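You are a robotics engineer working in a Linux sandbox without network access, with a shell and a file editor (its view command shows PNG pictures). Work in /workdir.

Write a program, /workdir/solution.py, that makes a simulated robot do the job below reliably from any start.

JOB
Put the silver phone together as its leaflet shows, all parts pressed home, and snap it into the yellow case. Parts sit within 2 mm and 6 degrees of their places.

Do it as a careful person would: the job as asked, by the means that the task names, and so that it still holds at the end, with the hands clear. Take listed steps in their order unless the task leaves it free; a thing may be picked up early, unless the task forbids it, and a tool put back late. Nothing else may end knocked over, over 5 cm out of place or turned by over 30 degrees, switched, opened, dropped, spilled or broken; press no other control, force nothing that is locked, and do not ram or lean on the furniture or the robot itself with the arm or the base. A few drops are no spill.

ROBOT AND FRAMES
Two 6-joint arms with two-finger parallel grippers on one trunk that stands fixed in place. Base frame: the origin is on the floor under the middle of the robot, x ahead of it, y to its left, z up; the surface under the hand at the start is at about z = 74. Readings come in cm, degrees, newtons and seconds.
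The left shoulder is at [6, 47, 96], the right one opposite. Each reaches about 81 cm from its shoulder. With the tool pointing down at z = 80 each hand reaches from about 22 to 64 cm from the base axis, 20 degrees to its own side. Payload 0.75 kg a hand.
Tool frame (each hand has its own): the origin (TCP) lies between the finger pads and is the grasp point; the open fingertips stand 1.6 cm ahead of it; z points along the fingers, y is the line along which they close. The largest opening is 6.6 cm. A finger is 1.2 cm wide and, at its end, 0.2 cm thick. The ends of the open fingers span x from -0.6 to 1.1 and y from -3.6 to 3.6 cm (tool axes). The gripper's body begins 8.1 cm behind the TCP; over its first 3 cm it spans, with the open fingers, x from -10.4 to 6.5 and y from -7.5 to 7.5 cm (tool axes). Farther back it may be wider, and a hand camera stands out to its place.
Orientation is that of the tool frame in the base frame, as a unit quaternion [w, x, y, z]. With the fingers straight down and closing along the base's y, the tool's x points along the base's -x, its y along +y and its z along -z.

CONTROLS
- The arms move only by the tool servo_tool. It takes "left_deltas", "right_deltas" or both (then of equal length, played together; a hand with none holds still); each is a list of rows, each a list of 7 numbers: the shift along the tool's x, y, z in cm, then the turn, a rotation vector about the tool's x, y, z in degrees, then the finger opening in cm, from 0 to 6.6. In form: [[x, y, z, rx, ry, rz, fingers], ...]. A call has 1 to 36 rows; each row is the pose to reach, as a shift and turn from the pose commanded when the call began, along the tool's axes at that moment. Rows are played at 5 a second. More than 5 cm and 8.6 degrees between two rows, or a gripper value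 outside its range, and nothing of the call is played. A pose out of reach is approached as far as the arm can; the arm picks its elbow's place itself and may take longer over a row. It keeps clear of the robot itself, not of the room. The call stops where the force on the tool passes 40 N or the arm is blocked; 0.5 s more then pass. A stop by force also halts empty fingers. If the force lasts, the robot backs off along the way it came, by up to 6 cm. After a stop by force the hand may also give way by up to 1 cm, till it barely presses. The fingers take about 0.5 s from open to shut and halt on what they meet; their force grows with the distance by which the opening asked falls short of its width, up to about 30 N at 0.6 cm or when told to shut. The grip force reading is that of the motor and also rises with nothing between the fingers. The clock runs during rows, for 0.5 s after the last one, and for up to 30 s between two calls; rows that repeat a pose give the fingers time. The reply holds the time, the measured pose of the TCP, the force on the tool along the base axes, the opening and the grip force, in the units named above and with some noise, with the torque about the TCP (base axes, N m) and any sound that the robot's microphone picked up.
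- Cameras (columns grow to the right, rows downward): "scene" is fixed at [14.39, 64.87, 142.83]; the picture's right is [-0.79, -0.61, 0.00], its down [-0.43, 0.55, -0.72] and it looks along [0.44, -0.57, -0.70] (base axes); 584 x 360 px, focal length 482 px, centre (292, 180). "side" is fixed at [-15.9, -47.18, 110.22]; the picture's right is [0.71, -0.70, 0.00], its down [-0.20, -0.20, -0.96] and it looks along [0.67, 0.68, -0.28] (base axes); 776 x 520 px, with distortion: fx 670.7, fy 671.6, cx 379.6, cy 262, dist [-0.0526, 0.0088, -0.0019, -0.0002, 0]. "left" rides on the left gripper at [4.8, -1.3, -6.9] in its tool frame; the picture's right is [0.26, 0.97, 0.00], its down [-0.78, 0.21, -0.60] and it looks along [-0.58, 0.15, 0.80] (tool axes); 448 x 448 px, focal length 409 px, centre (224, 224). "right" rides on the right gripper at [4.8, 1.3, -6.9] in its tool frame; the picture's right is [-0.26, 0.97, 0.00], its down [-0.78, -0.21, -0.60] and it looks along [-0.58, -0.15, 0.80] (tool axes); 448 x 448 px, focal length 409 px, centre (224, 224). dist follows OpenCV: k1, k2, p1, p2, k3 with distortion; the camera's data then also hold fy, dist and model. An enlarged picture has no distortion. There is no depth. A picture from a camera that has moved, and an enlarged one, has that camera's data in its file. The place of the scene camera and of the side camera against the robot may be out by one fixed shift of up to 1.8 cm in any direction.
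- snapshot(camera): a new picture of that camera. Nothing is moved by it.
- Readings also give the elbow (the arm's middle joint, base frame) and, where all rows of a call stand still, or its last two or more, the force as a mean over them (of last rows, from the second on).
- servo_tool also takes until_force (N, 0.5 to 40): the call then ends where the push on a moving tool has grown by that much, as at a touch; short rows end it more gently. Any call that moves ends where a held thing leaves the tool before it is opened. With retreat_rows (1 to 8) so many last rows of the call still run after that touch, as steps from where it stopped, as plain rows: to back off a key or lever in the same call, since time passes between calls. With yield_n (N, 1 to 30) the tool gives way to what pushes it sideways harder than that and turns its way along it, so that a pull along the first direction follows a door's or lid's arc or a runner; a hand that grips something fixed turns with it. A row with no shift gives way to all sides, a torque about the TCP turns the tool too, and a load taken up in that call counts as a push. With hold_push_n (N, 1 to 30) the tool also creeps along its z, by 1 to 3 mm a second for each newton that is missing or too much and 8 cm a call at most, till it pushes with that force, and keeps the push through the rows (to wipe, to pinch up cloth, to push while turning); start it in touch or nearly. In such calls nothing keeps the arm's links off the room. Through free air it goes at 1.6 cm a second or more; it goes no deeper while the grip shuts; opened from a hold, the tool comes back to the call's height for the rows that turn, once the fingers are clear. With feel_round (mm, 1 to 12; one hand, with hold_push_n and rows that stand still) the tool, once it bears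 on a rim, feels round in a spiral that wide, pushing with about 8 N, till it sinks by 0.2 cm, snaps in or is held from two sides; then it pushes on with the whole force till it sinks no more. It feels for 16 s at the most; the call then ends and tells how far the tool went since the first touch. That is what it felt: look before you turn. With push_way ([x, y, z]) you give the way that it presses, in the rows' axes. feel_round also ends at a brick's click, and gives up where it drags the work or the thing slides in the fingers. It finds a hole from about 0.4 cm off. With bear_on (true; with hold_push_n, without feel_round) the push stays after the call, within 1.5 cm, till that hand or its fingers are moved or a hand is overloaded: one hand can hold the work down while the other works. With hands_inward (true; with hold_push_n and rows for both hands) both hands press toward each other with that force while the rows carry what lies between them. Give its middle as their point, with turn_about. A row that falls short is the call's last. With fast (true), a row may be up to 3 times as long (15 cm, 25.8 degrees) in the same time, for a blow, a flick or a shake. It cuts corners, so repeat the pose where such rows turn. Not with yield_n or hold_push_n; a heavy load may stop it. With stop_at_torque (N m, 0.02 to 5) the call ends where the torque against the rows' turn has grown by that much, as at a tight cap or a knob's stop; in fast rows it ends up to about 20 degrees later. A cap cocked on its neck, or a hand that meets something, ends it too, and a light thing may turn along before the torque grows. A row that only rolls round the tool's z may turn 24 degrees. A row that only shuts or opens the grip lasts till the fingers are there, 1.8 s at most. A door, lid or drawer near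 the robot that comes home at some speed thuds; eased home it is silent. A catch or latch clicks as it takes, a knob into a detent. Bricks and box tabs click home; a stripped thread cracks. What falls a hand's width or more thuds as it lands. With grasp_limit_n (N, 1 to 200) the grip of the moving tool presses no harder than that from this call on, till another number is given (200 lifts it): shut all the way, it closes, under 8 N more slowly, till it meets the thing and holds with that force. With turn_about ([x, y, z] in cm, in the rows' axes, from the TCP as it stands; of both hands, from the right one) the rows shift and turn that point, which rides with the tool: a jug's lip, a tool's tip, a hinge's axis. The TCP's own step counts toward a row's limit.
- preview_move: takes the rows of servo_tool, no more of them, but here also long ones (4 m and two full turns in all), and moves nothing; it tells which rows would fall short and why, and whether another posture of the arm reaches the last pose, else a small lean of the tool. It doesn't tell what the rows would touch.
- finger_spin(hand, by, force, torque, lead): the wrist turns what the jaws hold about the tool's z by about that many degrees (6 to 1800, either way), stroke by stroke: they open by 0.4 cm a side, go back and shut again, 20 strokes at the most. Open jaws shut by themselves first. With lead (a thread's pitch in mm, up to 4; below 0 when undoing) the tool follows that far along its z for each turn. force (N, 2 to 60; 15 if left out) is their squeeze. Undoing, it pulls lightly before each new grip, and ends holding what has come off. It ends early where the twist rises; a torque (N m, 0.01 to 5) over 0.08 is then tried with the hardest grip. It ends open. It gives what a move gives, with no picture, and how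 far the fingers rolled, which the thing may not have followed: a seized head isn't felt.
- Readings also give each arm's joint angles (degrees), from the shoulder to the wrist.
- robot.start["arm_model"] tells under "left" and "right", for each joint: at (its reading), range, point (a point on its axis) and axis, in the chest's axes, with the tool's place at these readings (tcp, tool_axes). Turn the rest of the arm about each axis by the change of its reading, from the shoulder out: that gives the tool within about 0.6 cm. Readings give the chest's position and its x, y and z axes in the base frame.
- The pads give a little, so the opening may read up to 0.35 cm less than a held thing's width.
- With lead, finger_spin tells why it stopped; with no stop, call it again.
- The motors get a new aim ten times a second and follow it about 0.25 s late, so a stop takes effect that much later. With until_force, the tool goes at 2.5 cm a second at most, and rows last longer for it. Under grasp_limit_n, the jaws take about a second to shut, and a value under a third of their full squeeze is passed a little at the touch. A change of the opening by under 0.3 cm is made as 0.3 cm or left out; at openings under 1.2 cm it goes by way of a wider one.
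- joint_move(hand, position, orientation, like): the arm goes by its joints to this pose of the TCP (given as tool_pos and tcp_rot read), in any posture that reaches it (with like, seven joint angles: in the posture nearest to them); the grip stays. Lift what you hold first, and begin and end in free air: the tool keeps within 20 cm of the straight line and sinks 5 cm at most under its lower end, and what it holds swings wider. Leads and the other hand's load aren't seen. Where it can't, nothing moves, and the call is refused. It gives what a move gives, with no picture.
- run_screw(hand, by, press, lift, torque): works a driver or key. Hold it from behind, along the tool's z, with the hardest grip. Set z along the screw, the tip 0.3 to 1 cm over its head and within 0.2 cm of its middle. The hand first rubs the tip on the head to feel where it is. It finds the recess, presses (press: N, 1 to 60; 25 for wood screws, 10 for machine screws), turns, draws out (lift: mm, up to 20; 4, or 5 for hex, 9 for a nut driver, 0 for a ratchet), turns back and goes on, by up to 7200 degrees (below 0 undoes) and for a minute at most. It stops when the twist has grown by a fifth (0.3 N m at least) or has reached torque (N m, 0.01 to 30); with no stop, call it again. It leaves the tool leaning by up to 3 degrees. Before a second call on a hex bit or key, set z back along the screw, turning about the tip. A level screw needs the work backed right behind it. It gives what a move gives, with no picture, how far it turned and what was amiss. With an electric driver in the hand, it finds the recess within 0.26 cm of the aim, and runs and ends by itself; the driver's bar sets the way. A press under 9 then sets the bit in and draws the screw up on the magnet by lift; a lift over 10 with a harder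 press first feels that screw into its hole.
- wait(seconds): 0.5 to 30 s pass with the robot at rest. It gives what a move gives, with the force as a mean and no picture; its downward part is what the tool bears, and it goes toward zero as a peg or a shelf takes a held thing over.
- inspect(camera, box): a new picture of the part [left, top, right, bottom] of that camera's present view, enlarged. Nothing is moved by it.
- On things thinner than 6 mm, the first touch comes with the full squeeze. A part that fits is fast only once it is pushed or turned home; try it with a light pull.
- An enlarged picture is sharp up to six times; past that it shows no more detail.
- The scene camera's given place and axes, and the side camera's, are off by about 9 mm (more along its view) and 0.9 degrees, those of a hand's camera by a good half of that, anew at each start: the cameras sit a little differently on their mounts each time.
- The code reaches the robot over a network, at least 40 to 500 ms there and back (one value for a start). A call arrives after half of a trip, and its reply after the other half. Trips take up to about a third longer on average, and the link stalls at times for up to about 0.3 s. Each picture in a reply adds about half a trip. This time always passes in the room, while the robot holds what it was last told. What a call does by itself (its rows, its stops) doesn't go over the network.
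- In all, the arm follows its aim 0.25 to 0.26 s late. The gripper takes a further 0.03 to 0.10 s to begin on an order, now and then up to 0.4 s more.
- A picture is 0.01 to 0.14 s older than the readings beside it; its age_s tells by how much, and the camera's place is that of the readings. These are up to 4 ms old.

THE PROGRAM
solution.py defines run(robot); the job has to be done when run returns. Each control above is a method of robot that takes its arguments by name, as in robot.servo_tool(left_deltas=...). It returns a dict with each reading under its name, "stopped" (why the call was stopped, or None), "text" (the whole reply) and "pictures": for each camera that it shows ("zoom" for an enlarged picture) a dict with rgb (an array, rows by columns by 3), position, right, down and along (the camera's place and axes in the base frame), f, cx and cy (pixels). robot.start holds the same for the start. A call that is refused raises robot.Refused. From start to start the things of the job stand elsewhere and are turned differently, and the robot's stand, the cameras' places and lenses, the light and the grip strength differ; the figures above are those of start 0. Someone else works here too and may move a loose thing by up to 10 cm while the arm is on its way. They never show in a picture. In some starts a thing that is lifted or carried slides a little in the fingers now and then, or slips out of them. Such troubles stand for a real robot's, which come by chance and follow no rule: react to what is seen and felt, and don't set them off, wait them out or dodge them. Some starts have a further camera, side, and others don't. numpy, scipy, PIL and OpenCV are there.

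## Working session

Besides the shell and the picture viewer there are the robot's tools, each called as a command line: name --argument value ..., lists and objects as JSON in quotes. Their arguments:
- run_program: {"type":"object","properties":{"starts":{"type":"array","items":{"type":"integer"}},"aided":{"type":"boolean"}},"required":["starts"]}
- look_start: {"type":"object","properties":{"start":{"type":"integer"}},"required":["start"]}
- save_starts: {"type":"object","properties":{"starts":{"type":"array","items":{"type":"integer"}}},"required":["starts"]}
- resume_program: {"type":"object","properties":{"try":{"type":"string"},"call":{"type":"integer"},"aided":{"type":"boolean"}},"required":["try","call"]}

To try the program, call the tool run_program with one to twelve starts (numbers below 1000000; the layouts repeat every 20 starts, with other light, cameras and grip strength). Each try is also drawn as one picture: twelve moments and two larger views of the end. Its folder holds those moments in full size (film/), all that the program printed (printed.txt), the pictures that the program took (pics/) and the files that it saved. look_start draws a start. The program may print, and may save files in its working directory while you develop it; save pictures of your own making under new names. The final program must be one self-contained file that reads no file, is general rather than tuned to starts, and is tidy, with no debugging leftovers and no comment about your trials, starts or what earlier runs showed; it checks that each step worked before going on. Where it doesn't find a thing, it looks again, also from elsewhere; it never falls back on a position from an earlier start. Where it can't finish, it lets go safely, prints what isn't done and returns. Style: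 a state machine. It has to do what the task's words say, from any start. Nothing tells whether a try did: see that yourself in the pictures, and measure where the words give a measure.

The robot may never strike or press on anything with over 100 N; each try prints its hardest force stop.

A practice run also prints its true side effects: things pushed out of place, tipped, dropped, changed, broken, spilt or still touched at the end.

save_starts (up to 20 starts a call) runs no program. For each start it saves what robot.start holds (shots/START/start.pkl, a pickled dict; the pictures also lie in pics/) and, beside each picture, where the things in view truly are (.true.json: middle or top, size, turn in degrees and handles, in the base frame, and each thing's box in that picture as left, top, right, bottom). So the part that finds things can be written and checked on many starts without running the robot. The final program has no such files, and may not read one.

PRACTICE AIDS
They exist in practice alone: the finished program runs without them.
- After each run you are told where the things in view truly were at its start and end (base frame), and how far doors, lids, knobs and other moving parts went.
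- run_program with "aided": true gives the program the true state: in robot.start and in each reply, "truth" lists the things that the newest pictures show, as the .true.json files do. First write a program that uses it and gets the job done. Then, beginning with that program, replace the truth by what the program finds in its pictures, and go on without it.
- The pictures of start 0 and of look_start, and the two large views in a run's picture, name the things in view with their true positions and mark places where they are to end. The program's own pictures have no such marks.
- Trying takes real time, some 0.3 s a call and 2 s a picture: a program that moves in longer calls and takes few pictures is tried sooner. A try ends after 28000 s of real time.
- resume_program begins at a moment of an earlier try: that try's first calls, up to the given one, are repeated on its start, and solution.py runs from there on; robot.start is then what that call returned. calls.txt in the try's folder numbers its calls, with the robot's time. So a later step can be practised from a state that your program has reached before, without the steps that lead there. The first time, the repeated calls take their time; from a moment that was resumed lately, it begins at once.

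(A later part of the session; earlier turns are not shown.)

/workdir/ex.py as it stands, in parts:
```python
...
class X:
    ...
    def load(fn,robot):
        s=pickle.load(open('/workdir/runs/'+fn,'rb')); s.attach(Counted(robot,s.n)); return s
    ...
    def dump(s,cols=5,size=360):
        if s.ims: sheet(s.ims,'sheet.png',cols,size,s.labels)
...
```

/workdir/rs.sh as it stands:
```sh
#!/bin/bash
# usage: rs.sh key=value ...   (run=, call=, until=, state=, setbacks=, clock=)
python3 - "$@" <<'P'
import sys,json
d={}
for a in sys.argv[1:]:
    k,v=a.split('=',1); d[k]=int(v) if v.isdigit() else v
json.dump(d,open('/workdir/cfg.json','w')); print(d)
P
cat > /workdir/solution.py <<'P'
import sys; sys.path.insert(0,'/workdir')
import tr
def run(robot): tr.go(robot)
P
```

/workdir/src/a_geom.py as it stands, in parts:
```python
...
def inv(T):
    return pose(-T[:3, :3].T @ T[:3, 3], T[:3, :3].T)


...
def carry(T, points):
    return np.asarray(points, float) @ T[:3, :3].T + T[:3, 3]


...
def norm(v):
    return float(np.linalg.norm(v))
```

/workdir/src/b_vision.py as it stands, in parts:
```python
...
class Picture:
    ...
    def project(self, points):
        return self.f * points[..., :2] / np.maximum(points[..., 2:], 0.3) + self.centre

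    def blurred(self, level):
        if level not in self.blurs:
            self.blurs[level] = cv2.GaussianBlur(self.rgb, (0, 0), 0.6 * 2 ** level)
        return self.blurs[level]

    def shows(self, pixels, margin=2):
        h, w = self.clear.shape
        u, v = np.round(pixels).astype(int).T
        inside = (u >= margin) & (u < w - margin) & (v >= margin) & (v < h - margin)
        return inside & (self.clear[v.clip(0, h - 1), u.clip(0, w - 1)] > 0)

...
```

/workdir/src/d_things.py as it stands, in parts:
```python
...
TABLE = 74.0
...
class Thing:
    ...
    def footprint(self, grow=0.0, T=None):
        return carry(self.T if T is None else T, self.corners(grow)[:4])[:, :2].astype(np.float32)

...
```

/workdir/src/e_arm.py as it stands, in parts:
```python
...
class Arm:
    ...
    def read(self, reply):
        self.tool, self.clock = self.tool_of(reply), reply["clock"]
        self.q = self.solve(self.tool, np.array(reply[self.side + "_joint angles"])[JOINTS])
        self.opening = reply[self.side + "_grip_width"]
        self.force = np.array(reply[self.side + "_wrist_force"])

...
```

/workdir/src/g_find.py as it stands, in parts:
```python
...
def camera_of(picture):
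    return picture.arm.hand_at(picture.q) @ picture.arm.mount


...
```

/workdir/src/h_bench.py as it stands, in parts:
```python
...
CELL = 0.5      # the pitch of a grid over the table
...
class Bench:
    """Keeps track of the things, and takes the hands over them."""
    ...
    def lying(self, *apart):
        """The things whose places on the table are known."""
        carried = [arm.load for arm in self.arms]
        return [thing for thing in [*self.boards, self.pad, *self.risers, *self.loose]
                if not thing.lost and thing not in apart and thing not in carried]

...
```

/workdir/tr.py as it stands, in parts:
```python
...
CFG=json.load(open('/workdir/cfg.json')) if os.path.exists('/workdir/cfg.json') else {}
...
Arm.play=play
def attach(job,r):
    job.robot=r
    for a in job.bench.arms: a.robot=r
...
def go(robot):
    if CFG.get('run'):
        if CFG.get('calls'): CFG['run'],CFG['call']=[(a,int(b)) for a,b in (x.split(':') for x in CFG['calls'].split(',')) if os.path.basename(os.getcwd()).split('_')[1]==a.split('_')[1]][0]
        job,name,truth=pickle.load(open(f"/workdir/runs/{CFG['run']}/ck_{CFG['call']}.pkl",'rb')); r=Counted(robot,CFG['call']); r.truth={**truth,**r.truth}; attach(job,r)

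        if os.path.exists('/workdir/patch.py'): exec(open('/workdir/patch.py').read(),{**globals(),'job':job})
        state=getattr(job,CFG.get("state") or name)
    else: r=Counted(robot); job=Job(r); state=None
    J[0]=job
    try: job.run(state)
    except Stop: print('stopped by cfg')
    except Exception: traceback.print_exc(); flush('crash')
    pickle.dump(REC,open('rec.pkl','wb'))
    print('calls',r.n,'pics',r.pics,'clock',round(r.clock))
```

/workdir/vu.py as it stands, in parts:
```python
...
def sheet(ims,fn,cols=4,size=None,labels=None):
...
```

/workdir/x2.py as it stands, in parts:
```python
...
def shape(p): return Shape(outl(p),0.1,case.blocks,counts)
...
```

View /workdir/v/a.jpg

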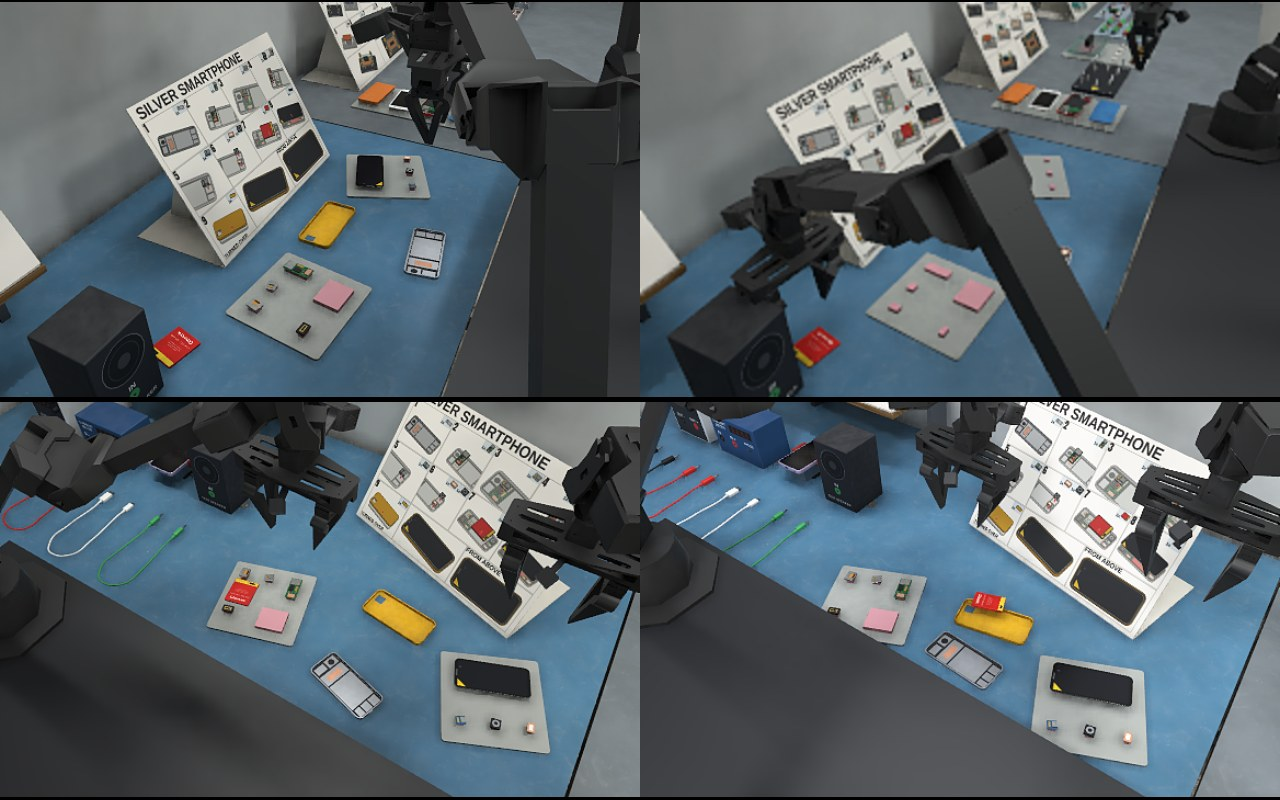

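```bash
cd /workdir && python3 - <<'E'
s=open('tr.py').read()
s=s.replace("def attach(job,r):","""_peer=Bench.peer; VIEWS=[]
def peer(self,*a,**k):
    p=_peer(self,*a,**k)
    if p is not None and CFG.get('views'): VIEWS.append(p)
    return p
Bench.peer=peer
def attach(job,r):""")
s=s.replace("    pickle.dump(REC,open('rec.pkl','wb'))","""    pickle.dump(REC,open('rec.pkl','wb'))
    if VIEWS:
        attach(job,None)
        for p in VIEWS: p.blurs={}; p.rgb=p.rgb.astype(np.uint8)
        pickle.dump((job,VIEWS),open('views.pkl','wb'))""")
open('tr.py','w').write(s)
E
./rs.sh until="choose logic" views=1 setbacks=4
```

```text
{'until': 'choose logic', 'views': 1, 'setbacks': 4}
```

run_program --starts '[49,50,40,45,52,42,44,51,53,56]' --aided true

```text
start 49: the program ran to its end; ended at 111 s after 64 calls; force stops 0; side effects: none; picture: runs/055_start49/film.png
truly, at the start (base frame, cm): yellow phone case middle [48.3, -5.9, 74.4], turned -89.0 degrees; earpiece speaker middle [39.8, 19.7, 75.5], turned -5.0 degrees; square loudspeaker middle [40.3, -29.3, 75.5], turned -77.0 degrees; vibration motor middle [42.6, -34.3, 75.5], turned 15.0 degrees; silver phone frame middle [29.4, -6.4, 74.3], turned -80.0 degrees; green logic board middle [46.8, 8.5, 75.4], turned -95.0 degrees; steel shield lid middle [48.7, 13.9, 75.4], turned -81.0 degrees; camera module middle [48.8, 18.9, 75.5], turned -104.0 degrees; blue charging board middle [38.0, -24.3, 75.5], turned -57.0 degrees; slim red battery middle [55.4, 30.1, 74.2], turned 77.0 degrees; black touch screen middle [48.0, -25.7, 75.4], turned -68.0 degrees; square parts board middle [43.5, 13.8, 74.6], turned -95.0 degrees; square parts board middle [44.8, -27.2, 74.6], turned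 -65.0 degrees; smartphone leaflet middle [68.5, -8.0, 87.3], turned -89.0 degrees; long parts board middle [49.3, -63.8, 74.6], turned -90.0 degrees; green plug middle [42.2, 42.1, 74.5], turned -90.0 degrees
truly, at the end (base frame, cm): yellow phone case middle [48.3, -5.9, 74.4], turned -89.0 degrees; earpiece speaker middle [39.8, 19.7, 75.5], turned -5.0 degrees; square loudspeaker middle [40.3, -29.3, 75.5], turned -77.0 degrees; vibration motor middle [42.6, -34.3, 75.5], turned 15.0 degrees; silver phone frame middle [29.4, -6.4, 74.3], turned -80.0 degrees; green logic board middle [46.8, 8.5, 75.4], turned -95.0 degrees; steel shield lid middle [48.7, 13.9, 75.4], turned -81.0 degrees; camera module middle [48.8, 18.9, 75.5], turned -104.0 degrees; blue charging board middle [38.0, -24.3, 75.5], turned -57.0 degrees; slim red battery middle [55.4, 30.1, 74.2], turned 77.0 degrees; black touch screen middle [48.0, -25.7, 75.4], turned -68.0 degrees; green lead middle [30.9, 45.5, 74.2]; green plug middle [42.2, 42.1, 74.5], turned -90.0 degrees; green plug middle [42.2, 48.9, 74.5], turned -90.0 degrees; square parts board middle [44.8, -27.2, 74.6], turned -65.0 degrees; square parts board middle [43.5, 13.8, 74.6], turned -95.0 degrees
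stopped by cfg
calls 64 pics 40 clock 110

start 50: the program ran to its end; ended at 93 s after 65 calls; force stops 0; side effects: none; picture: runs/055_start50/film.png
truly, at the start (base frame, cm): yellow phone case middle [46.7, -8.4, 74.4], turned -98.0 degrees; earpiece speaker middle [30.8, 19.6, 75.5], turned 17.0 degrees; square loudspeaker middle [35.0, -31.5, 75.5], turned -78.0 degrees; vibration motor middle [37.3, -36.5, 75.5], turned 14.0 degrees; silver phone frame middle [29.1, -7.2, 74.3], turned -106.0 degrees; green logic board middle [41.4, 11.8, 75.4], turned -73.0 degrees; steel shield lid middle [41.2, 17.5, 75.4], turned -59.0 degrees; camera module middle [39.6, 22.2, 75.5], turned -79.0 degrees; blue charging board middle [32.8, -26.5, 75.5], turned -58.0 degrees; slim red battery middle [35.8, 20.2, 74.7], turned 13.0 degrees; black touch screen middle [42.8, -28.0, 75.4], turned -69.0 degrees; square parts board middle [36.4, 15.5, 74.6], turned -73.0 degrees; square parts board middle [39.6, -29.4, 74.6], turned -66.0 degrees; smartphone leaflet middle [68.7, -10.8, 87.3], turned -110.0 degrees; blue silicone pad middle [37.0, -63.8, 75.4], turned -88.0 degrees; open red phone middle [45.2, -63.8, 75.6], turned -93.0 degrees
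truly, at the end (base frame, cm): yellow phone case middle [46.7, -8.4, 74.4], turned -98.0 degrees; earpiece speaker middle [30.8, 19.6, 75.5], turned 17.0 degrees; square loudspeaker middle [35.0, -31.5, 75.5], turned -78.0 degrees; vibration motor middle [37.3, -36.5, 75.5], turned 14.0 degrees; silver phone frame middle [29.1, -7.2, 74.3], turned -106.0 degrees; green logic board middle [41.4, 11.8, 75.4], turned -73.0 degrees; steel shield lid middle [41.2, 17.5, 75.4], turned -59.0 degrees; camera module middle [39.6, 22.2, 75.5], turned -79.0 degrees; blue charging board middle [32.8, -26.5, 75.5], turned -58.0 degrees; slim red battery middle [35.8, 20.2, 74.7], turned 13.0 degrees; black touch screen middle [42.8, -28.0, 75.4], turned -69.0 degrees; green lead middle [30.9, 45.5, 74.2]; green plug middle [42.1, 42.1, 74.5], turned -90.0 degrees; square parts board middle [39.6, -29.4, 74.6], turned -66.0 degrees; square parts board middle [36.4, 15.5, 74.6], turned -73.0 degrees; green plug middle [42.1, 48.9, 74.5], turned -90.0 degrees
stopped by cfg
calls 65 pics 40 clock 92

start 40: the program ran to its end; ended at 107 s after 70 calls; force stops 0; side effects: none; picture: runs/055_start40/film.png
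truly, at the start (base frame, cm): yellow phone case middle [48.8, 7.9, 74.4], turned -98.0 degrees; earpiece speaker middle [36.4, 33.9, 75.5], turned 19.0 degrees; square loudspeaker middle [46.5, -13.7, 75.5], turned -113.0 degrees; vibration motor middle [45.4, -19.1, 75.5], turned -21.0 degrees; silver phone frame middle [34.5, 6.3, 74.3], turned -106.0 degrees; green logic board middle [47.4, 26.4, 75.4], turned -71.0 degrees; steel shield lid middle [46.9, 32.1, 75.4], turned -57.0 degrees; camera module middle [45.0, 36.7, 75.5], turned -80.0 degrees; blue charging board middle [48.3, -6.1, 75.2], turned 94.0 degrees; slim red battery middle [46.9, -4.6, 74.6], turned -10.0 degrees; black touch screen middle [54.8, -15.3, 75.4], turned -104.0 degrees; square parts board middle [51.4, -14.6, 74.6], turned -101.0 degrees; square parts board middle [42.2, 30.0, 74.6], turned -71.0 degrees; smartphone leaflet middle [67.1, 22.0, 87.3], turned -97.0 degrees; blue silicone pad middle [42.0, -48.8, 75.4], turned -88.0 degrees
truly, at the end (base frame, cm): yellow phone case middle [48.8, 7.9, 74.4], turned -98.0 degrees; earpiece speaker middle [36.4, 33.9, 75.5], turned 19.0 degrees; square loudspeaker middle [46.5, -13.7, 75.5], turned -113.0 degrees; vibration motor middle [45.4, -19.1, 75.5], turned -21.0 degrees; silver phone frame middle [34.5, 6.3, 74.3], turned -106.0 degrees; green logic board middle [47.4, 26.4, 75.4], turned -71.0 degrees; steel shield lid middle [46.9, 32.1, 75.4], turned -57.0 degrees; camera module middle [45.0, 36.7, 75.5], turned -80.0 degrees; blue charging board middle [48.3, -6.1, 75.2], turned 94.0 degrees; slim red battery middle [46.9, -4.6, 74.6], turned -10.0 degrees; black touch screen middle [54.8, -15.3, 75.4], turned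 -104.0 degrees; square parts board middle [42.2, 30.0, 74.6], turned -71.0 degrees; blue silicone pad middle [42.0, -48.8, 75.4], turned -88.0 degrees; open red phone middle [50.2, -48.8, 75.6], turned -93.0 degrees; long parts board middle [54.3, -48.8, 74.6], turned -90.0 degrees; square parts board middle [51.4, -14.6, 74.6], turned -101.0 degrees
stopped by cfg
calls 70 pics 45 clock 106

start 45: the program ran to its end; ended at 96 s after 64 calls; force stops 0; side effects: none; picture: runs/055_start45/film.png
truly, at the start (base frame, cm): yellow phone case middle [56.6, -5.9, 74.4], turned -89.0 degrees; earpiece speaker middle [46.4, 24.8, 75.5], turned -7.0 degrees; square loudspeaker middle [48.2, -24.3, 75.5], turned -120.0 degrees; vibration motor middle [46.5, -29.5, 75.5], turned -28.0 degrees; silver phone frame middle [43.5, -5.2, 74.3], turned -110.0 degrees; green logic board middle [53.1, 13.4, 75.4], turned -97.0 degrees; steel shield lid middle [55.2, 18.7, 75.4], turned -83.0 degrees; camera module middle [55.4, 23.7, 75.5], turned -106.0 degrees; blue charging board middle [50.0, -19.1, 75.5], turned -100.0 degrees; slim red battery middle [36.1, 11.1, 74.2], turned -158.0 degrees; black touch screen middle [56.3, -26.9, 75.4], turned -111.0 degrees; square parts board middle [53.0, -25.8, 74.6], turned -108.0 degrees; square parts board middle [49.9, 18.9, 74.6], turned -97.0 degrees; blue silicone pad middle [47.0, -63.8, 75.4], turned -88.0 degrees; open red phone middle [55.2, -63.8, 75.6], turned -93.0 degrees; long parts board middle [59.3, -63.8, 74.6], turned -90.0 degrees
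truly, at the end (base frame, cm): yellow phone case middle [56.6, -5.9, 74.4], turned -89.0 degrees; earpiece speaker middle [46.4, 24.8, 75.5], turned -7.0 degrees; square loudspeaker middle [48.2, -24.3, 75.5], turned -120.0 degrees; vibration motor middle [46.5, -29.5, 75.5], turned -28.0 degrees; silver phone frame middle [43.5, -5.2, 74.3], turned -110.0 degrees; green logic board middle [53.1, 13.4, 75.4], turned -97.0 degrees; steel shield lid middle [55.2, 18.7, 75.4], turned -83.0 degrees; camera module middle [55.4, 23.7, 75.5], turned -106.0 degrees; blue charging board middle [50.0, -19.1, 75.5], turned -100.0 degrees; slim red battery middle [36.1, 11.1, 74.2], turned -158.0 degrees; black touch screen middle [56.3, -26.9, 75.4], turned -111.0 degrees; green lead middle [40.9, 45.5, 74.2]; square parts board middle [53.0, -25.8, 74.6], turned -108.0 degrees; square parts board middle [49.9, 18.9, 74.6], turned -97.0 degrees; green plug middle [52.2, 42.1, 74.5], turned -90.0 degrees; green plug middle [52.2, 48.9, 74.5], turned -90.0 degrees
stopped by cfg
calls 64 pics 40 clock 95

start 52: the program ran to its end; ended at 108 s after 67 calls; force stops 0; side effects: none; picture: runs/055_start52/film.png
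truly, at the start (base frame, cm): yellow phone case middle [44.7, 6.7, 74.4], turned -85.0 degrees; earpiece speaker middle [31.2, 36.0, 75.5], turned -21.0 degrees; square loudspeaker middle [32.3, -12.4, 75.5], turned -120.0 degrees; vibration motor middle [30.6, -17.6, 75.5], turned -28.0 degrees; silver phone frame middle [32.8, 7.5, 74.3], turned -91.0 degrees; green logic board middle [34.9, 23.3, 75.4], turned -111.0 degrees; steel shield lid middle [38.2, 27.9, 75.4], turned -97.0 degrees; camera module middle [39.6, 32.7, 75.5], turned -120.0 degrees; blue charging board middle [34.0, -7.1, 75.5], turned -100.0 degrees; slim red battery middle [24.4, 14.8, 74.2], turned -143.0 degrees; black touch screen middle [40.4, -15.0, 75.4], turned -111.0 degrees; square parts board middle [37.1, -13.9, 74.6], turned -108.0 degrees; square parts board middle [33.1, 29.3, 74.6], turned -111.0 degrees; smartphone leaflet middle [67.4, 17.1, 87.3], turned -74.0 degrees; blue silicone pad middle [37.0, -48.8, 75.4], turned -88.0 degrees; open red phone middle [45.2, -48.8, 75.6], turned -93.0 degrees
truly, at the end (base frame, cm): yellow phone case middle [44.7, 6.7, 74.4], turned -85.0 degrees; earpiece speaker middle [31.2, 36.0, 75.5], turned -21.0 degrees; square loudspeaker middle [32.3, -12.4, 75.5], turned -120.0 degrees; vibration motor middle [30.6, -17.6, 75.5], turned -28.0 degrees; silver phone frame middle [32.8, 7.5, 74.3], turned -91.0 degrees; green logic board middle [34.9, 23.3, 75.4], turned -111.0 degrees; steel shield lid middle [38.2, 27.9, 75.4], turned -97.0 degrees; camera module middle [39.6, 32.7, 75.5], turned -120.0 degrees; blue charging board middle [34.0, -7.1, 75.5], turned -100.0 degrees; slim red battery middle [24.4, 14.8, 74.2], turned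 -143.0 degrees; black touch screen middle [40.4, -15.0, 75.4], turned -111.0 degrees; square parts board middle [33.1, 29.3, 74.6], turned -111.0 degrees; blue silicone pad middle [37.0, -48.8, 75.4], turned -88.0 degrees; open red phone middle [45.2, -48.8, 75.6], turned -93.0 degrees; square parts board middle [37.1, -13.9, 74.6], turned -108.0 degrees; long parts board middle [49.3, -48.8, 74.6], turned -90.0 degrees
stopped by cfg
calls 67 pics 43 clock 106

start 42: the program ran to its end; ended at 110 s after 66 calls; force stops 0; side effects: none; picture: runs/055_start42/film.png
truly, at the start (base frame, cm): yellow phone case middle [37.8, -0.3, 74.4], turned -79.0 degrees; earpiece speaker middle [22.9, 24.0, 75.5], turned 23.0 degrees; square loudspeaker middle [26.9, -23.8, 75.5], turned -79.0 degrees; vibration motor middle [29.1, -28.9, 75.5], turned 13.0 degrees; silver phone frame middle [27.9, -0.6, 74.3], turned -94.0 degrees; green logic board middle [34.4, 17.5, 75.4], turned -67.0 degrees; steel shield lid middle [33.5, 23.1, 75.4], turned -53.0 degrees; camera module middle [31.2, 27.5, 75.5], turned -76.0 degrees; blue charging board middle [24.8, -18.8, 75.5], turned -59.0 degrees; slim red battery middle [40.8, 2.6, 75.0], turned -69.0 degrees; black touch screen middle [34.7, -20.5, 75.4], turned -70.0 degrees; square parts board middle [31.5, -21.8, 74.6], turned -67.0 degrees; square parts board middle [28.9, 20.6, 74.6], turned -67.0 degrees; smartphone leaflet middle [62.3, -4.1, 87.3], turned -104.0 degrees; blue silicone pad middle [32.0, -58.8, 75.4], turned -88.0 degrees
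truly, at the end (base frame, cm): yellow phone case middle [37.8, -0.3, 74.4], turned -79.0 degrees; earpiece speaker middle [22.9, 24.0, 75.5], turned 23.0 degrees; square loudspeaker middle [26.9, -23.8, 75.5], turned -79.0 degrees; vibration motor middle [29.1, -28.9, 75.5], turned 13.0 degrees; silver phone frame middle [27.9, -0.6, 74.3], turned -94.0 degrees; green logic board middle [34.4, 17.5, 75.4], turned -67.0 degrees; steel shield lid middle [33.5, 23.1, 75.4], turned -53.0 degrees; camera module middle [31.2, 27.5, 75.5], turned -76.0 degrees; blue charging board middle [24.8, -18.8, 75.5], turned -59.0 degrees; slim red battery middle [40.8, 2.6, 75.0], turned -69.0 degrees; black touch screen middle [34.7, -20.5, 75.4], turned -70.0 degrees; square parts board middle [28.9, 20.6, 74.6], turned -67.0 degrees; square parts board middle [31.5, -21.8, 74.6], turned -67.0 degrees; blue silicone pad middle [32.0, -58.8, 75.4], turned -88.0 degrees; open red phone middle [40.2, -58.8, 75.6], turned -93.0 degrees; long parts board middle [44.3, -58.8, 74.6], turned -90.0 degrees
stopped by cfg
calls 66 pics 38 clock 109

start 44: the program ran to its end; ended at 99 s after 65 calls; force stops 0; side effects: none; picture: runs/055_start44/film.png
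truly, at the start (base frame, cm): yellow phone case middle [50.7, -6.8, 74.7], turned 151.0 degrees; earpiece speaker middle [40.1, 15.0, 75.5], turned 0.0 degrees; square loudspeaker middle [41.0, -33.9, 75.5], turned -112.0 degrees; vibration motor middle [40.0, -39.3, 75.5], turned -20.0 degrees; silver phone frame middle [36.3, -16.1, 74.3], turned -84.0 degrees; green logic board middle [48.1, 4.5, 75.4], turned -90.0 degrees; steel shield lid middle [49.5, 10.0, 75.4], turned -76.0 degrees; camera module middle [49.1, 15.0, 75.5], turned -99.0 degrees; blue charging board middle [41.9, -28.5, 75.5], turned -92.0 degrees; slim red battery middle [52.5, -1.6, 74.5], turned 72.0 degrees; black touch screen middle [49.3, -35.4, 75.4], turned -103.0 degrees; square parts board middle [44.3, 9.5, 74.6], turned -90.0 degrees; square parts board middle [45.9, -34.8, 74.6], turned -100.0 degrees; smartphone leaflet middle [71.1, -21.3, 87.3], turned -95.0 degrees
truly, at the end (base frame, cm): yellow phone case middle [50.7, -6.8, 74.7], turned 151.0 degrees; earpiece speaker middle [40.1, 15.0, 75.5], turned 0.0 degrees; square loudspeaker middle [41.0, -33.9, 75.5], turned -112.0 degrees; vibration motor middle [40.0, -39.3, 75.5], turned -20.0 degrees; silver phone frame middle [36.3, -16.1, 74.3], turned -84.0 degrees; green logic board middle [48.1, 4.5, 75.4], turned -90.0 degrees; steel shield lid middle [49.5, 10.0, 75.4], turned -76.0 degrees; camera module middle [49.1, 15.0, 75.5], turned -99.0 degrees; blue charging board middle [41.9, -28.5, 75.5], turned -92.0 degrees; slim red battery middle [52.5, -1.6, 74.5], turned 72.0 degrees; black touch screen middle [49.3, -35.4, 75.4], turned -103.0 degrees; square parts board middle [45.9, -34.8, 74.6], turned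 -100.0 degrees; square parts board middle [44.3, 9.5, 74.6], turned -90.0 degrees
stopped by cfg
calls 65 pics 41 clock 98

start 51: the program ran to its end; ended at 104 s after 66 calls; force stops 0; side effects: none; picture: runs/055_start51/film.png
truly, at the start (base frame, cm): yellow phone case middle [43.1, 6.1, 74.4], turned -88.0 degrees; earpiece speaker middle [32.0, 32.5, 75.5], turned -17.0 degrees; square loudspeaker middle [32.2, -12.0, 75.5], turned -105.0 degrees; vibration motor middle [31.9, -17.5, 75.5], turned -13.0 degrees; silver phone frame middle [29.1, 6.1, 74.3], turned -72.0 degrees; green logic board middle [36.6, 20.1, 75.4], turned -107.0 degrees; steel shield lid middle [39.5, 24.9, 75.4], turned -93.0 degrees; camera module middle [40.6, 29.8, 75.5], turned -116.0 degrees; blue charging board middle [32.5, -6.5, 75.5], turned -85.0 degrees; slim red battery middle [30.1, 6.3, 74.7], turned 0.0 degrees; black touch screen middle [40.7, -12.4, 75.4], turned -96.0 degrees; square parts board middle [34.4, 26.0, 74.6], turned -107.0 degrees; square parts board middle [37.2, -12.2, 74.6], turned -93.0 degrees; smartphone leaflet middle [63.1, 2.2, 87.3], turned -100.0 degrees
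truly, at the end (base frame, cm): yellow phone case middle [43.1, 6.1, 74.4], turned -88.0 degrees; earpiece speaker middle [32.0, 32.5, 75.5], turned -17.0 degrees; square loudspeaker middle [32.2, -12.0, 75.5], turned -105.0 degrees; vibration motor middle [31.9, -17.5, 75.5], turned -13.0 degrees; silver phone frame middle [29.1, 6.1, 74.3], turned -72.0 degrees; green logic board middle [36.6, 20.1, 75.4], turned -107.0 degrees; steel shield lid middle [39.5, 24.9, 75.4], turned -93.0 degrees; camera module middle [40.6, 29.8, 75.5], turned -116.0 degrees; blue charging board middle [32.5, -6.5, 75.5], turned -85.0 degrees; slim red battery middle [30.1, 6.3, 74.7], turned 0.0 degrees; black touch screen middle [40.7, -12.4, 75.4], turned -96.0 degrees; square parts board middle [34.4, 26.0, 74.6], turned -107.0 degrees; blue silicone pad middle [37.0, -53.8, 75.4], turned -88.0 degrees; square parts board middle [37.2, -12.2, 74.6], turned -93.0 degrees; open red phone middle [45.2, -53.8, 75.6], turned -93.0 degrees; long parts board middle [49.3, -53.8, 74.6], turned -90.0 degrees
stopped by cfg
calls 66 pics 43 clock 101

start 53: the program ran to its end; ended at 88 s after 66 calls; force stops 0; side effects: none; picture: runs/055_start53/film.png
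truly, at the start (base frame, cm): yellow phone case middle [41.5, -9.7, 74.4], turned -78.0 degrees; earpiece speaker middle [30.2, 19.0, 75.5], turned -18.0 degrees; square loudspeaker middle [29.8, -29.8, 75.5], turned -113.0 degrees; vibration motor middle [28.8, -35.2, 75.5], turned -21.0 degrees; silver phone frame middle [23.7, -9.8, 74.3], turned -76.0 degrees; green logic board middle [34.6, 6.6, 75.4], turned -108.0 degrees; steel shield lid middle [37.6, 11.4, 75.4], turned -94.0 degrees; camera module middle [38.7, 16.3, 75.5], turned -117.0 degrees; blue charging board middle [30.8, -24.4, 75.5], turned -93.0 degrees; slim red battery middle [28.7, 6.5, 75.3], turned 129.0 degrees; black touch screen middle [38.1, -31.4, 75.4], turned -104.0 degrees; square parts board middle [34.7, -30.7, 74.6], turned -101.0 degrees; square parts board middle [32.5, 12.5, 74.6], turned -108.0 degrees; blue silicone pad middle [32.0, -68.8, 75.4], turned -88.0 degrees; open red phone middle [40.2, -68.8, 75.6], turned -93.0 degrees; smartphone leaflet middle [63.2, -18.4, 87.3], turned -101.0 degrees
truly, at the end (base frame, cm): yellow phone case middle [41.5, -9.7, 74.4], turned -78.0 degrees; earpiece speaker middle [30.2, 19.0, 75.5], turned -18.0 degrees; square loudspeaker middle [29.8, -29.8, 75.5], turned -113.0 degrees; vibration motor middle [28.8, -35.2, 75.5], turned -21.0 degrees; silver phone frame middle [23.7, -9.8, 74.3], turned -76.0 degrees; green logic board middle [34.6, 6.6, 75.4], turned -108.0 degrees; steel shield lid middle [37.6, 11.4, 75.4], turned -94.0 degrees; camera module middle [38.7, 16.3, 75.5], turned -117.0 degrees; blue charging board middle [30.8, -24.4, 75.5], turned -93.0 degrees; slim red battery middle [28.7, 6.5, 75.3],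 turned 129.0 degrees; black touch screen middle [38.1, -31.4, 75.4], turned -104.0 degrees; green lead middle [25.9, 40.5, 74.2]; green plug middle [37.1, 37.1, 74.5], turned -90.0 degrees; green plug middle [37.1, 43.9, 74.5], turned -90.0 degrees; square parts board middle [34.7, -30.7, 74.6], turned -101.0 degrees; white plug middle [36.9, 52.1, 74.4], turned -90.0 degrees
stopped by cfg
calls 66 pics 40 clock 87

start 56: the program ran to its end; ended at 98 s after 63 calls; force stops 0; side effects: none; picture: runs/055_start56/film.png
truly, at the start (base frame, cm): yellow phone case middle [55.4, 8.6, 74.4], turned 117.0 degrees; earpiece speaker middle [46.4, 36.2, 75.5], turned -7.0 degrees; square loudspeaker middle [42.0, -11.9, 75.5], turned -124.0 degrees; vibration motor middle [39.9, -17.0, 75.5], turned -32.0 degrees; silver phone frame middle [39.2, 12.2, 74.3], turned -79.0 degrees; green logic board middle [53.2, 24.8, 75.4], turned -97.0 degrees; steel shield lid middle [55.2, 30.1, 75.4], turned -83.0 degrees; camera module middle [55.4, 35.2, 75.5], turned -106.0 degrees; blue charging board middle [44.0, -6.8, 75.5], turned -104.0 degrees; slim red battery middle [58.7, 7.5, 75.0], turned -2.0 degrees; black touch screen middle [49.8, -15.2, 75.4], turned -115.0 degrees; square parts board middle [50.0, 30.3, 74.6], turned -97.0 degrees; square parts board middle [46.6, -13.8, 74.6], turned -112.0 degrees
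truly, at the end (base frame, cm): yellow phone case middle [55.4, 8.6, 74.4], turned 117.0 degrees; earpiece speaker middle [46.4, 36.2, 75.5], turned -7.0 degrees; square loudspeaker middle [42.0, -11.9, 75.5], turned -124.0 degrees; vibration motor middle [39.9, -17.0, 75.5], turned -32.0 degrees; silver phone frame middle [39.2, 12.2, 74.3], turned -79.0 degrees; green logic board middle [53.2, 24.8, 75.4], turned -97.0 degrees; steel shield lid middle [55.2, 30.1, 75.4], turned -83.0 degrees; camera module middle [55.4, 35.2, 75.5], turned -106.0 degrees; blue charging board middle [44.0, -6.8, 75.5], turned -104.0 degrees; slim red battery middle [58.7, 7.5, 75.0], turned -2.0 degrees; black touch screen middle [49.8, -15.2, 75.4], turned -115.0 degrees; square parts board middle [50.0, 30.3, 74.6], turned -97.0 degrees; blue silicone pad middle [47.0, -48.8, 75.4], turned -88.0 degrees; square parts board middle [46.6, -13.8, 74.6], turned -112.0 degrees; open red phone middle [55.2, -48.8, 75.6], turned -93.0 degrees
stopped by cfg
calls 63 pics 40 clock 97
```

```bash
cd /workdir && cat ld.py | head -12; cat t33.py; cat dev.py | head -40; cat > t40.py <<'E'
import sys; sys.path.insert(0,'/workdir')
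from dev import *
import dev
sys.modules['__main__'].__dict__.update({k:v for k,v in dev.__dict__.items() if not k.startswith('__')})
def views(run):
    job,V=pickle.load(open(f'runs/{run}/views.pkl','rb'))
    for p in V: p.rgb=p.rgb.astype(np.float32)
    return job,V
if __name__=='__main__':
    ims=[]
    for run in sys.argv[1:]:
        job,V=views(run)
        ims+=[np.clip(p.rgb*(0.5+0.5*p.clear[...,None]),0,255).astype(np.uint8) for p in V[:16]]
    sheet(ims,'v/a.jpg',4,320)
E
python3 t40.py 055_start49
```

```text
# landings: python3 ld.py 'glob'
import glob,re,sys
for d in sorted(glob.glob('/workdir/runs/'+sys.argv[1]+'_start*')):
    st=None; key=None; fm=''; rows=[]; last=''; turn=''
    for l in open(d+'/log.txt'):
        m=re.match(r'\[\d+\] t=\d+ (\w+) (\w+)',l)
        if m: prev,st,key=st,m[1],m[2]
        m=re.match(r'  plan (\w+) (\w+) turn (\S+)',l)
        if m: turn=m[2][0]+m[3]
        if st=='LOWER' and ' ease ' in l: last=re.sub(r'\s+',' ',l.split('->')[1].split(']')[0][2:]).strip()
        m=re.search(r'see (\w+) s(\S+) .* moved \[(.*)\] true.*tilt (\S+)',l)
        if m and st=='CHECK':
# offline: first plans from a checkpoint with fresh grasp lists
import sys,pickle; from dev import *
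import tr,dev
def fresh(job):
    b=job.bench; c=make_case(); f=make_frame(c); P={t.key:t for t in [c,f,*make_parts(f)]}
    for t in b.loose:
        t.grasps=[g for g in P[t.key].grasps if t.key!='frame' or len(job.steps)==10 or g.width>1]
job,name,truth=pickle.load(open(sys.argv[1],'rb')); fresh(job); b,p=job.bench,job.planner
if len(sys.argv)>2: exec(sys.argv[2])
for t in b.loose: t.lost=False
t0=time.time(); print(Job.choose.plain(job)); q=job.plan
print(q.thing.key,q.arm.side,'turn',round(yaw_of(q.grasp.hand@DOWN)),q.grasp.hand[:3,3],'lean',q.grasp.lean,'bite %.2f cost %.1f'%(q.grasp.bite,q.cost),q.site is not None and tr.pstr(q.site),'%.1fs'%(time.time()-t0))
import glob,pickle,sys
for _f in sorted(glob.glob('/workdir/src/[a-w]_*.py')): exec(compile(open(_f).read(),_f,'exec'))
from vu import sheet
def draw(pic,shape,T,found=None,crop=True,size=None,r=1):
    im=pic.rgb.astype(np.uint8).copy()
    im[pic.clear==0]=im[pic.clear==0]//2+np.array([0,0,60],np.uint8)
    P,vis=shape.seen_from(inv(T)[:3,3]); px=pic.project(carry(T,P))
    x0=y0=0; k=1
    if crop:
        lo=np.maximum(px.min(0)-25,0).astype(int); hi=np.minimum(px.max(0)+25,im.shape[1::-1]).astype(int)
        if (hi-lo).min()>10: im=im[lo[1]:hi[1],lo[0]:hi[0]]; px=px-lo
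    if size:
        k=size/max(im.shape[:2]); im=cv2.resize(im,None,fx=k,fy=k,interpolation=cv2.INTER_CUBIC if k>1 else cv2.INTER_AREA); px=(px+.5)*k-.5
    im=np.ascontiguousarray(im)
    for j in np.flatnonzero(vis):
        c=(255,0,255) if found is None else (0,255,255) if np.isnan(found[j]) else (0,255,0) if found[j]>.5 else (255,0,0)
        cv2.circle(im,tuple(np.round(px[j].clip(-9999,9999)*16).astype(int).tolist()),int(r*16),c,-1,cv2.LINE_AA,4)
    return im
def truthT(t): return flat(t['centre'][0],t['centre'][1],t['foot_top_z'][0],t['yaw'])
def ortho(pic,T,z,half,cell,grid=1.0):
    v,c=from_above(pic,T@pose((0,0,z)),half,cell); v=np.ascontiguousarray(v[::-1].astype(np.uint8)); n=len(v)
    for k in range(-int(half/grid),int(half/grid)+1):
        p=int(round(n//2+k*grid/cell))
        for j in range(-int(half/grid),int(half/grid)+1):
            q=int(round(n//2+j*grid/cell)); cv2.drawMarker(v,(p,q),(255,0,0) if k and j else (0,255,0),cv2.MARKER_CROSS,5,1)
    return v
def Q(q): return Rotation.from_quat([q[1],q[2],q[3],q[0]]).as_matrix()
import json,time
np.set_printoptions(precision=2,suppress=True,linewidth=200)
def loadpic(fn):
    d=json.load(open(fn[:-4]+'.json')); d['rgb']=cv2.imread(fn)[:,:,::-1]; return d
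def truth_of(n):
    out={}
    for f in glob.glob(f'/workdir/shots/{n%20}/pics/*.true.json'):
        d=json.load(open(f))
        for t in (d if isinstance(d,list) else d['things']):
            if 'yaw' in t: out[t['name'],round(t['centre'][1]/20) if 'square parts' in t['name'] else 0]=t
    return list(out.values())
def offline(n,run='022'):
    class R: start=pickle.load(open(f'/workdir/shots/{n}/start.pkl','rb'))
```

View /workdir/v/a.jpg

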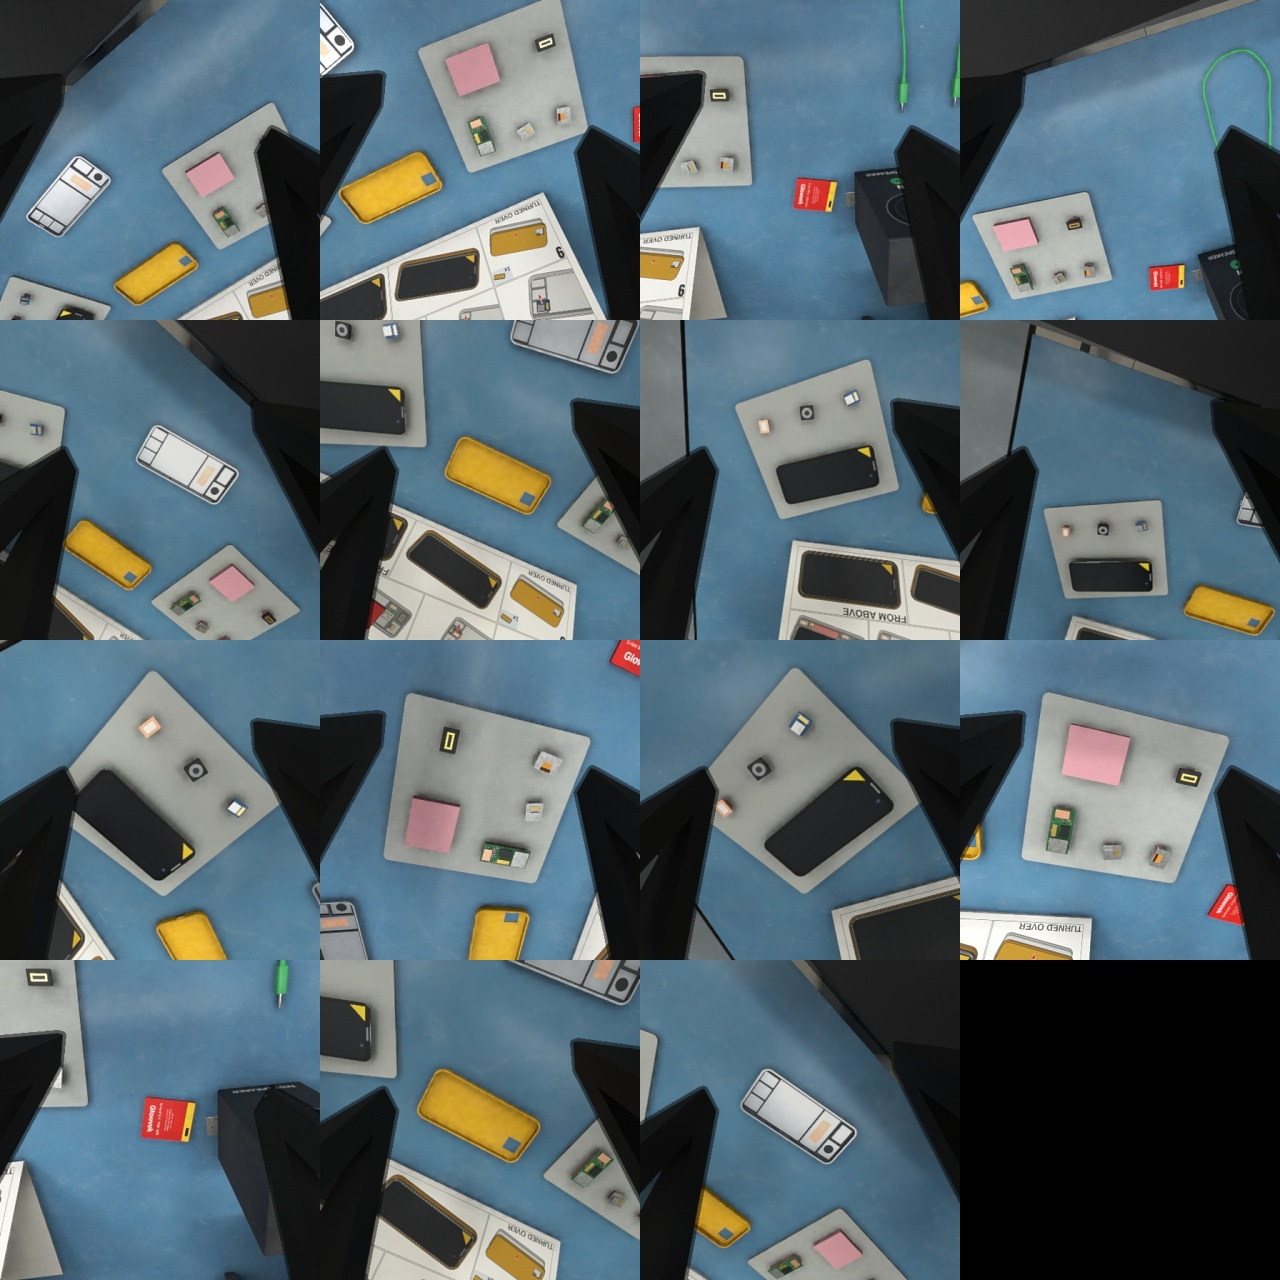

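```bash
cd /workdir && cat > t41.py <<'E'
from t40 import *
G=np.mgrid[12:80:CELL,-60:60:CELL].transpose(1,2,0)
def cin(*o):
    chart=np.zeros(G.shape[:2],np.uint8)
    for x in o: cv2.fillConvexPoly(chart,np.round((x-G[0,0])[:,::-1]/CELL*16).astype(np.int32),1,shift=4)
    return chart>0
ims=[]
for run in sys.argv[1:]:
    job,V=views(run); b=job.bench
    between_things=(cin(b.area)&~cin(*[t.footprint(1.5) for t in b.lying()])).ravel()
    spots=np.c_[G.reshape(-1,2),np.full(G.size//2,TABLE)]
    nv,votes=np.zeros(len(spots)),np.zeros(len(spots))
    for picture in V:
        pixels=picture.project(carry(inv(camera_of(picture)),spots)); shown=picture.shows(pixels)
        if np.sum(shown&between_things)>40:
            colour=picture.blurred(1)[tuple(pixels[shown].astype(int).T[::-1])]+3
            tint=colour/colour.sum(1,keepdims=True)
            nv[shown]+=1; votes[shown]+=np.linalg.norm(tint-np.median(tint[between_things[shown]],axis=0),axis=1)<0.04
    nv,votes=nv.reshape(G.shape[:2]),votes.reshape(G.shape[:2])
    im=np.zeros(G.shape[:2]+(3,),np.uint8); im[nv>0]=(200,0,0); im[votes>0]=(200,200,0); im[votes>0.6*nv]=(0,120,200); im[cin(b.area)]//=2
    for t in b.lying(): cv2.polylines(im,[np.round((t.footprint()-G[0,0])[:,::-1]/CELL).astype(np.int32)],True,(255,255,255))
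    ims.append(cv2.resize(im[::-1,::-1],None,fx=2,fy=2,interpolation=cv2.INTER_NEAREST))
ims+=[ims[0]*0]*(-len(ims)%3)
cv2.imwrite('v/a.png',np.vstack([np.hstack(ims[k:k+3]) for k in range(0,len(ims),3)])[:,:,::-1])
E
python3 t41.py 055_start{49,50,40,45,52,42,44,53,56}
python3 - <<'E'
import sys; sys.path.insert(0,'/workdir')
from t40 import *
job,V=views('055_start49')
ims=[np.clip(V[k].rgb*2.2,0,255).astype(np.uint8) for k in (2,12)]
cv2.imwrite('v/b.png',cv2.resize(np.hstack(ims),None,fx=1.5,fy=1.5)[:,:,::-1])
for k in (2,3,12): print(camera_of(V[k])[:3,3])
E
```

```text
[ 33.64  28.06 110.7 ]
[ 16.96  31.35 110.54]
[ 41.64  28.52 104.9 ]
```

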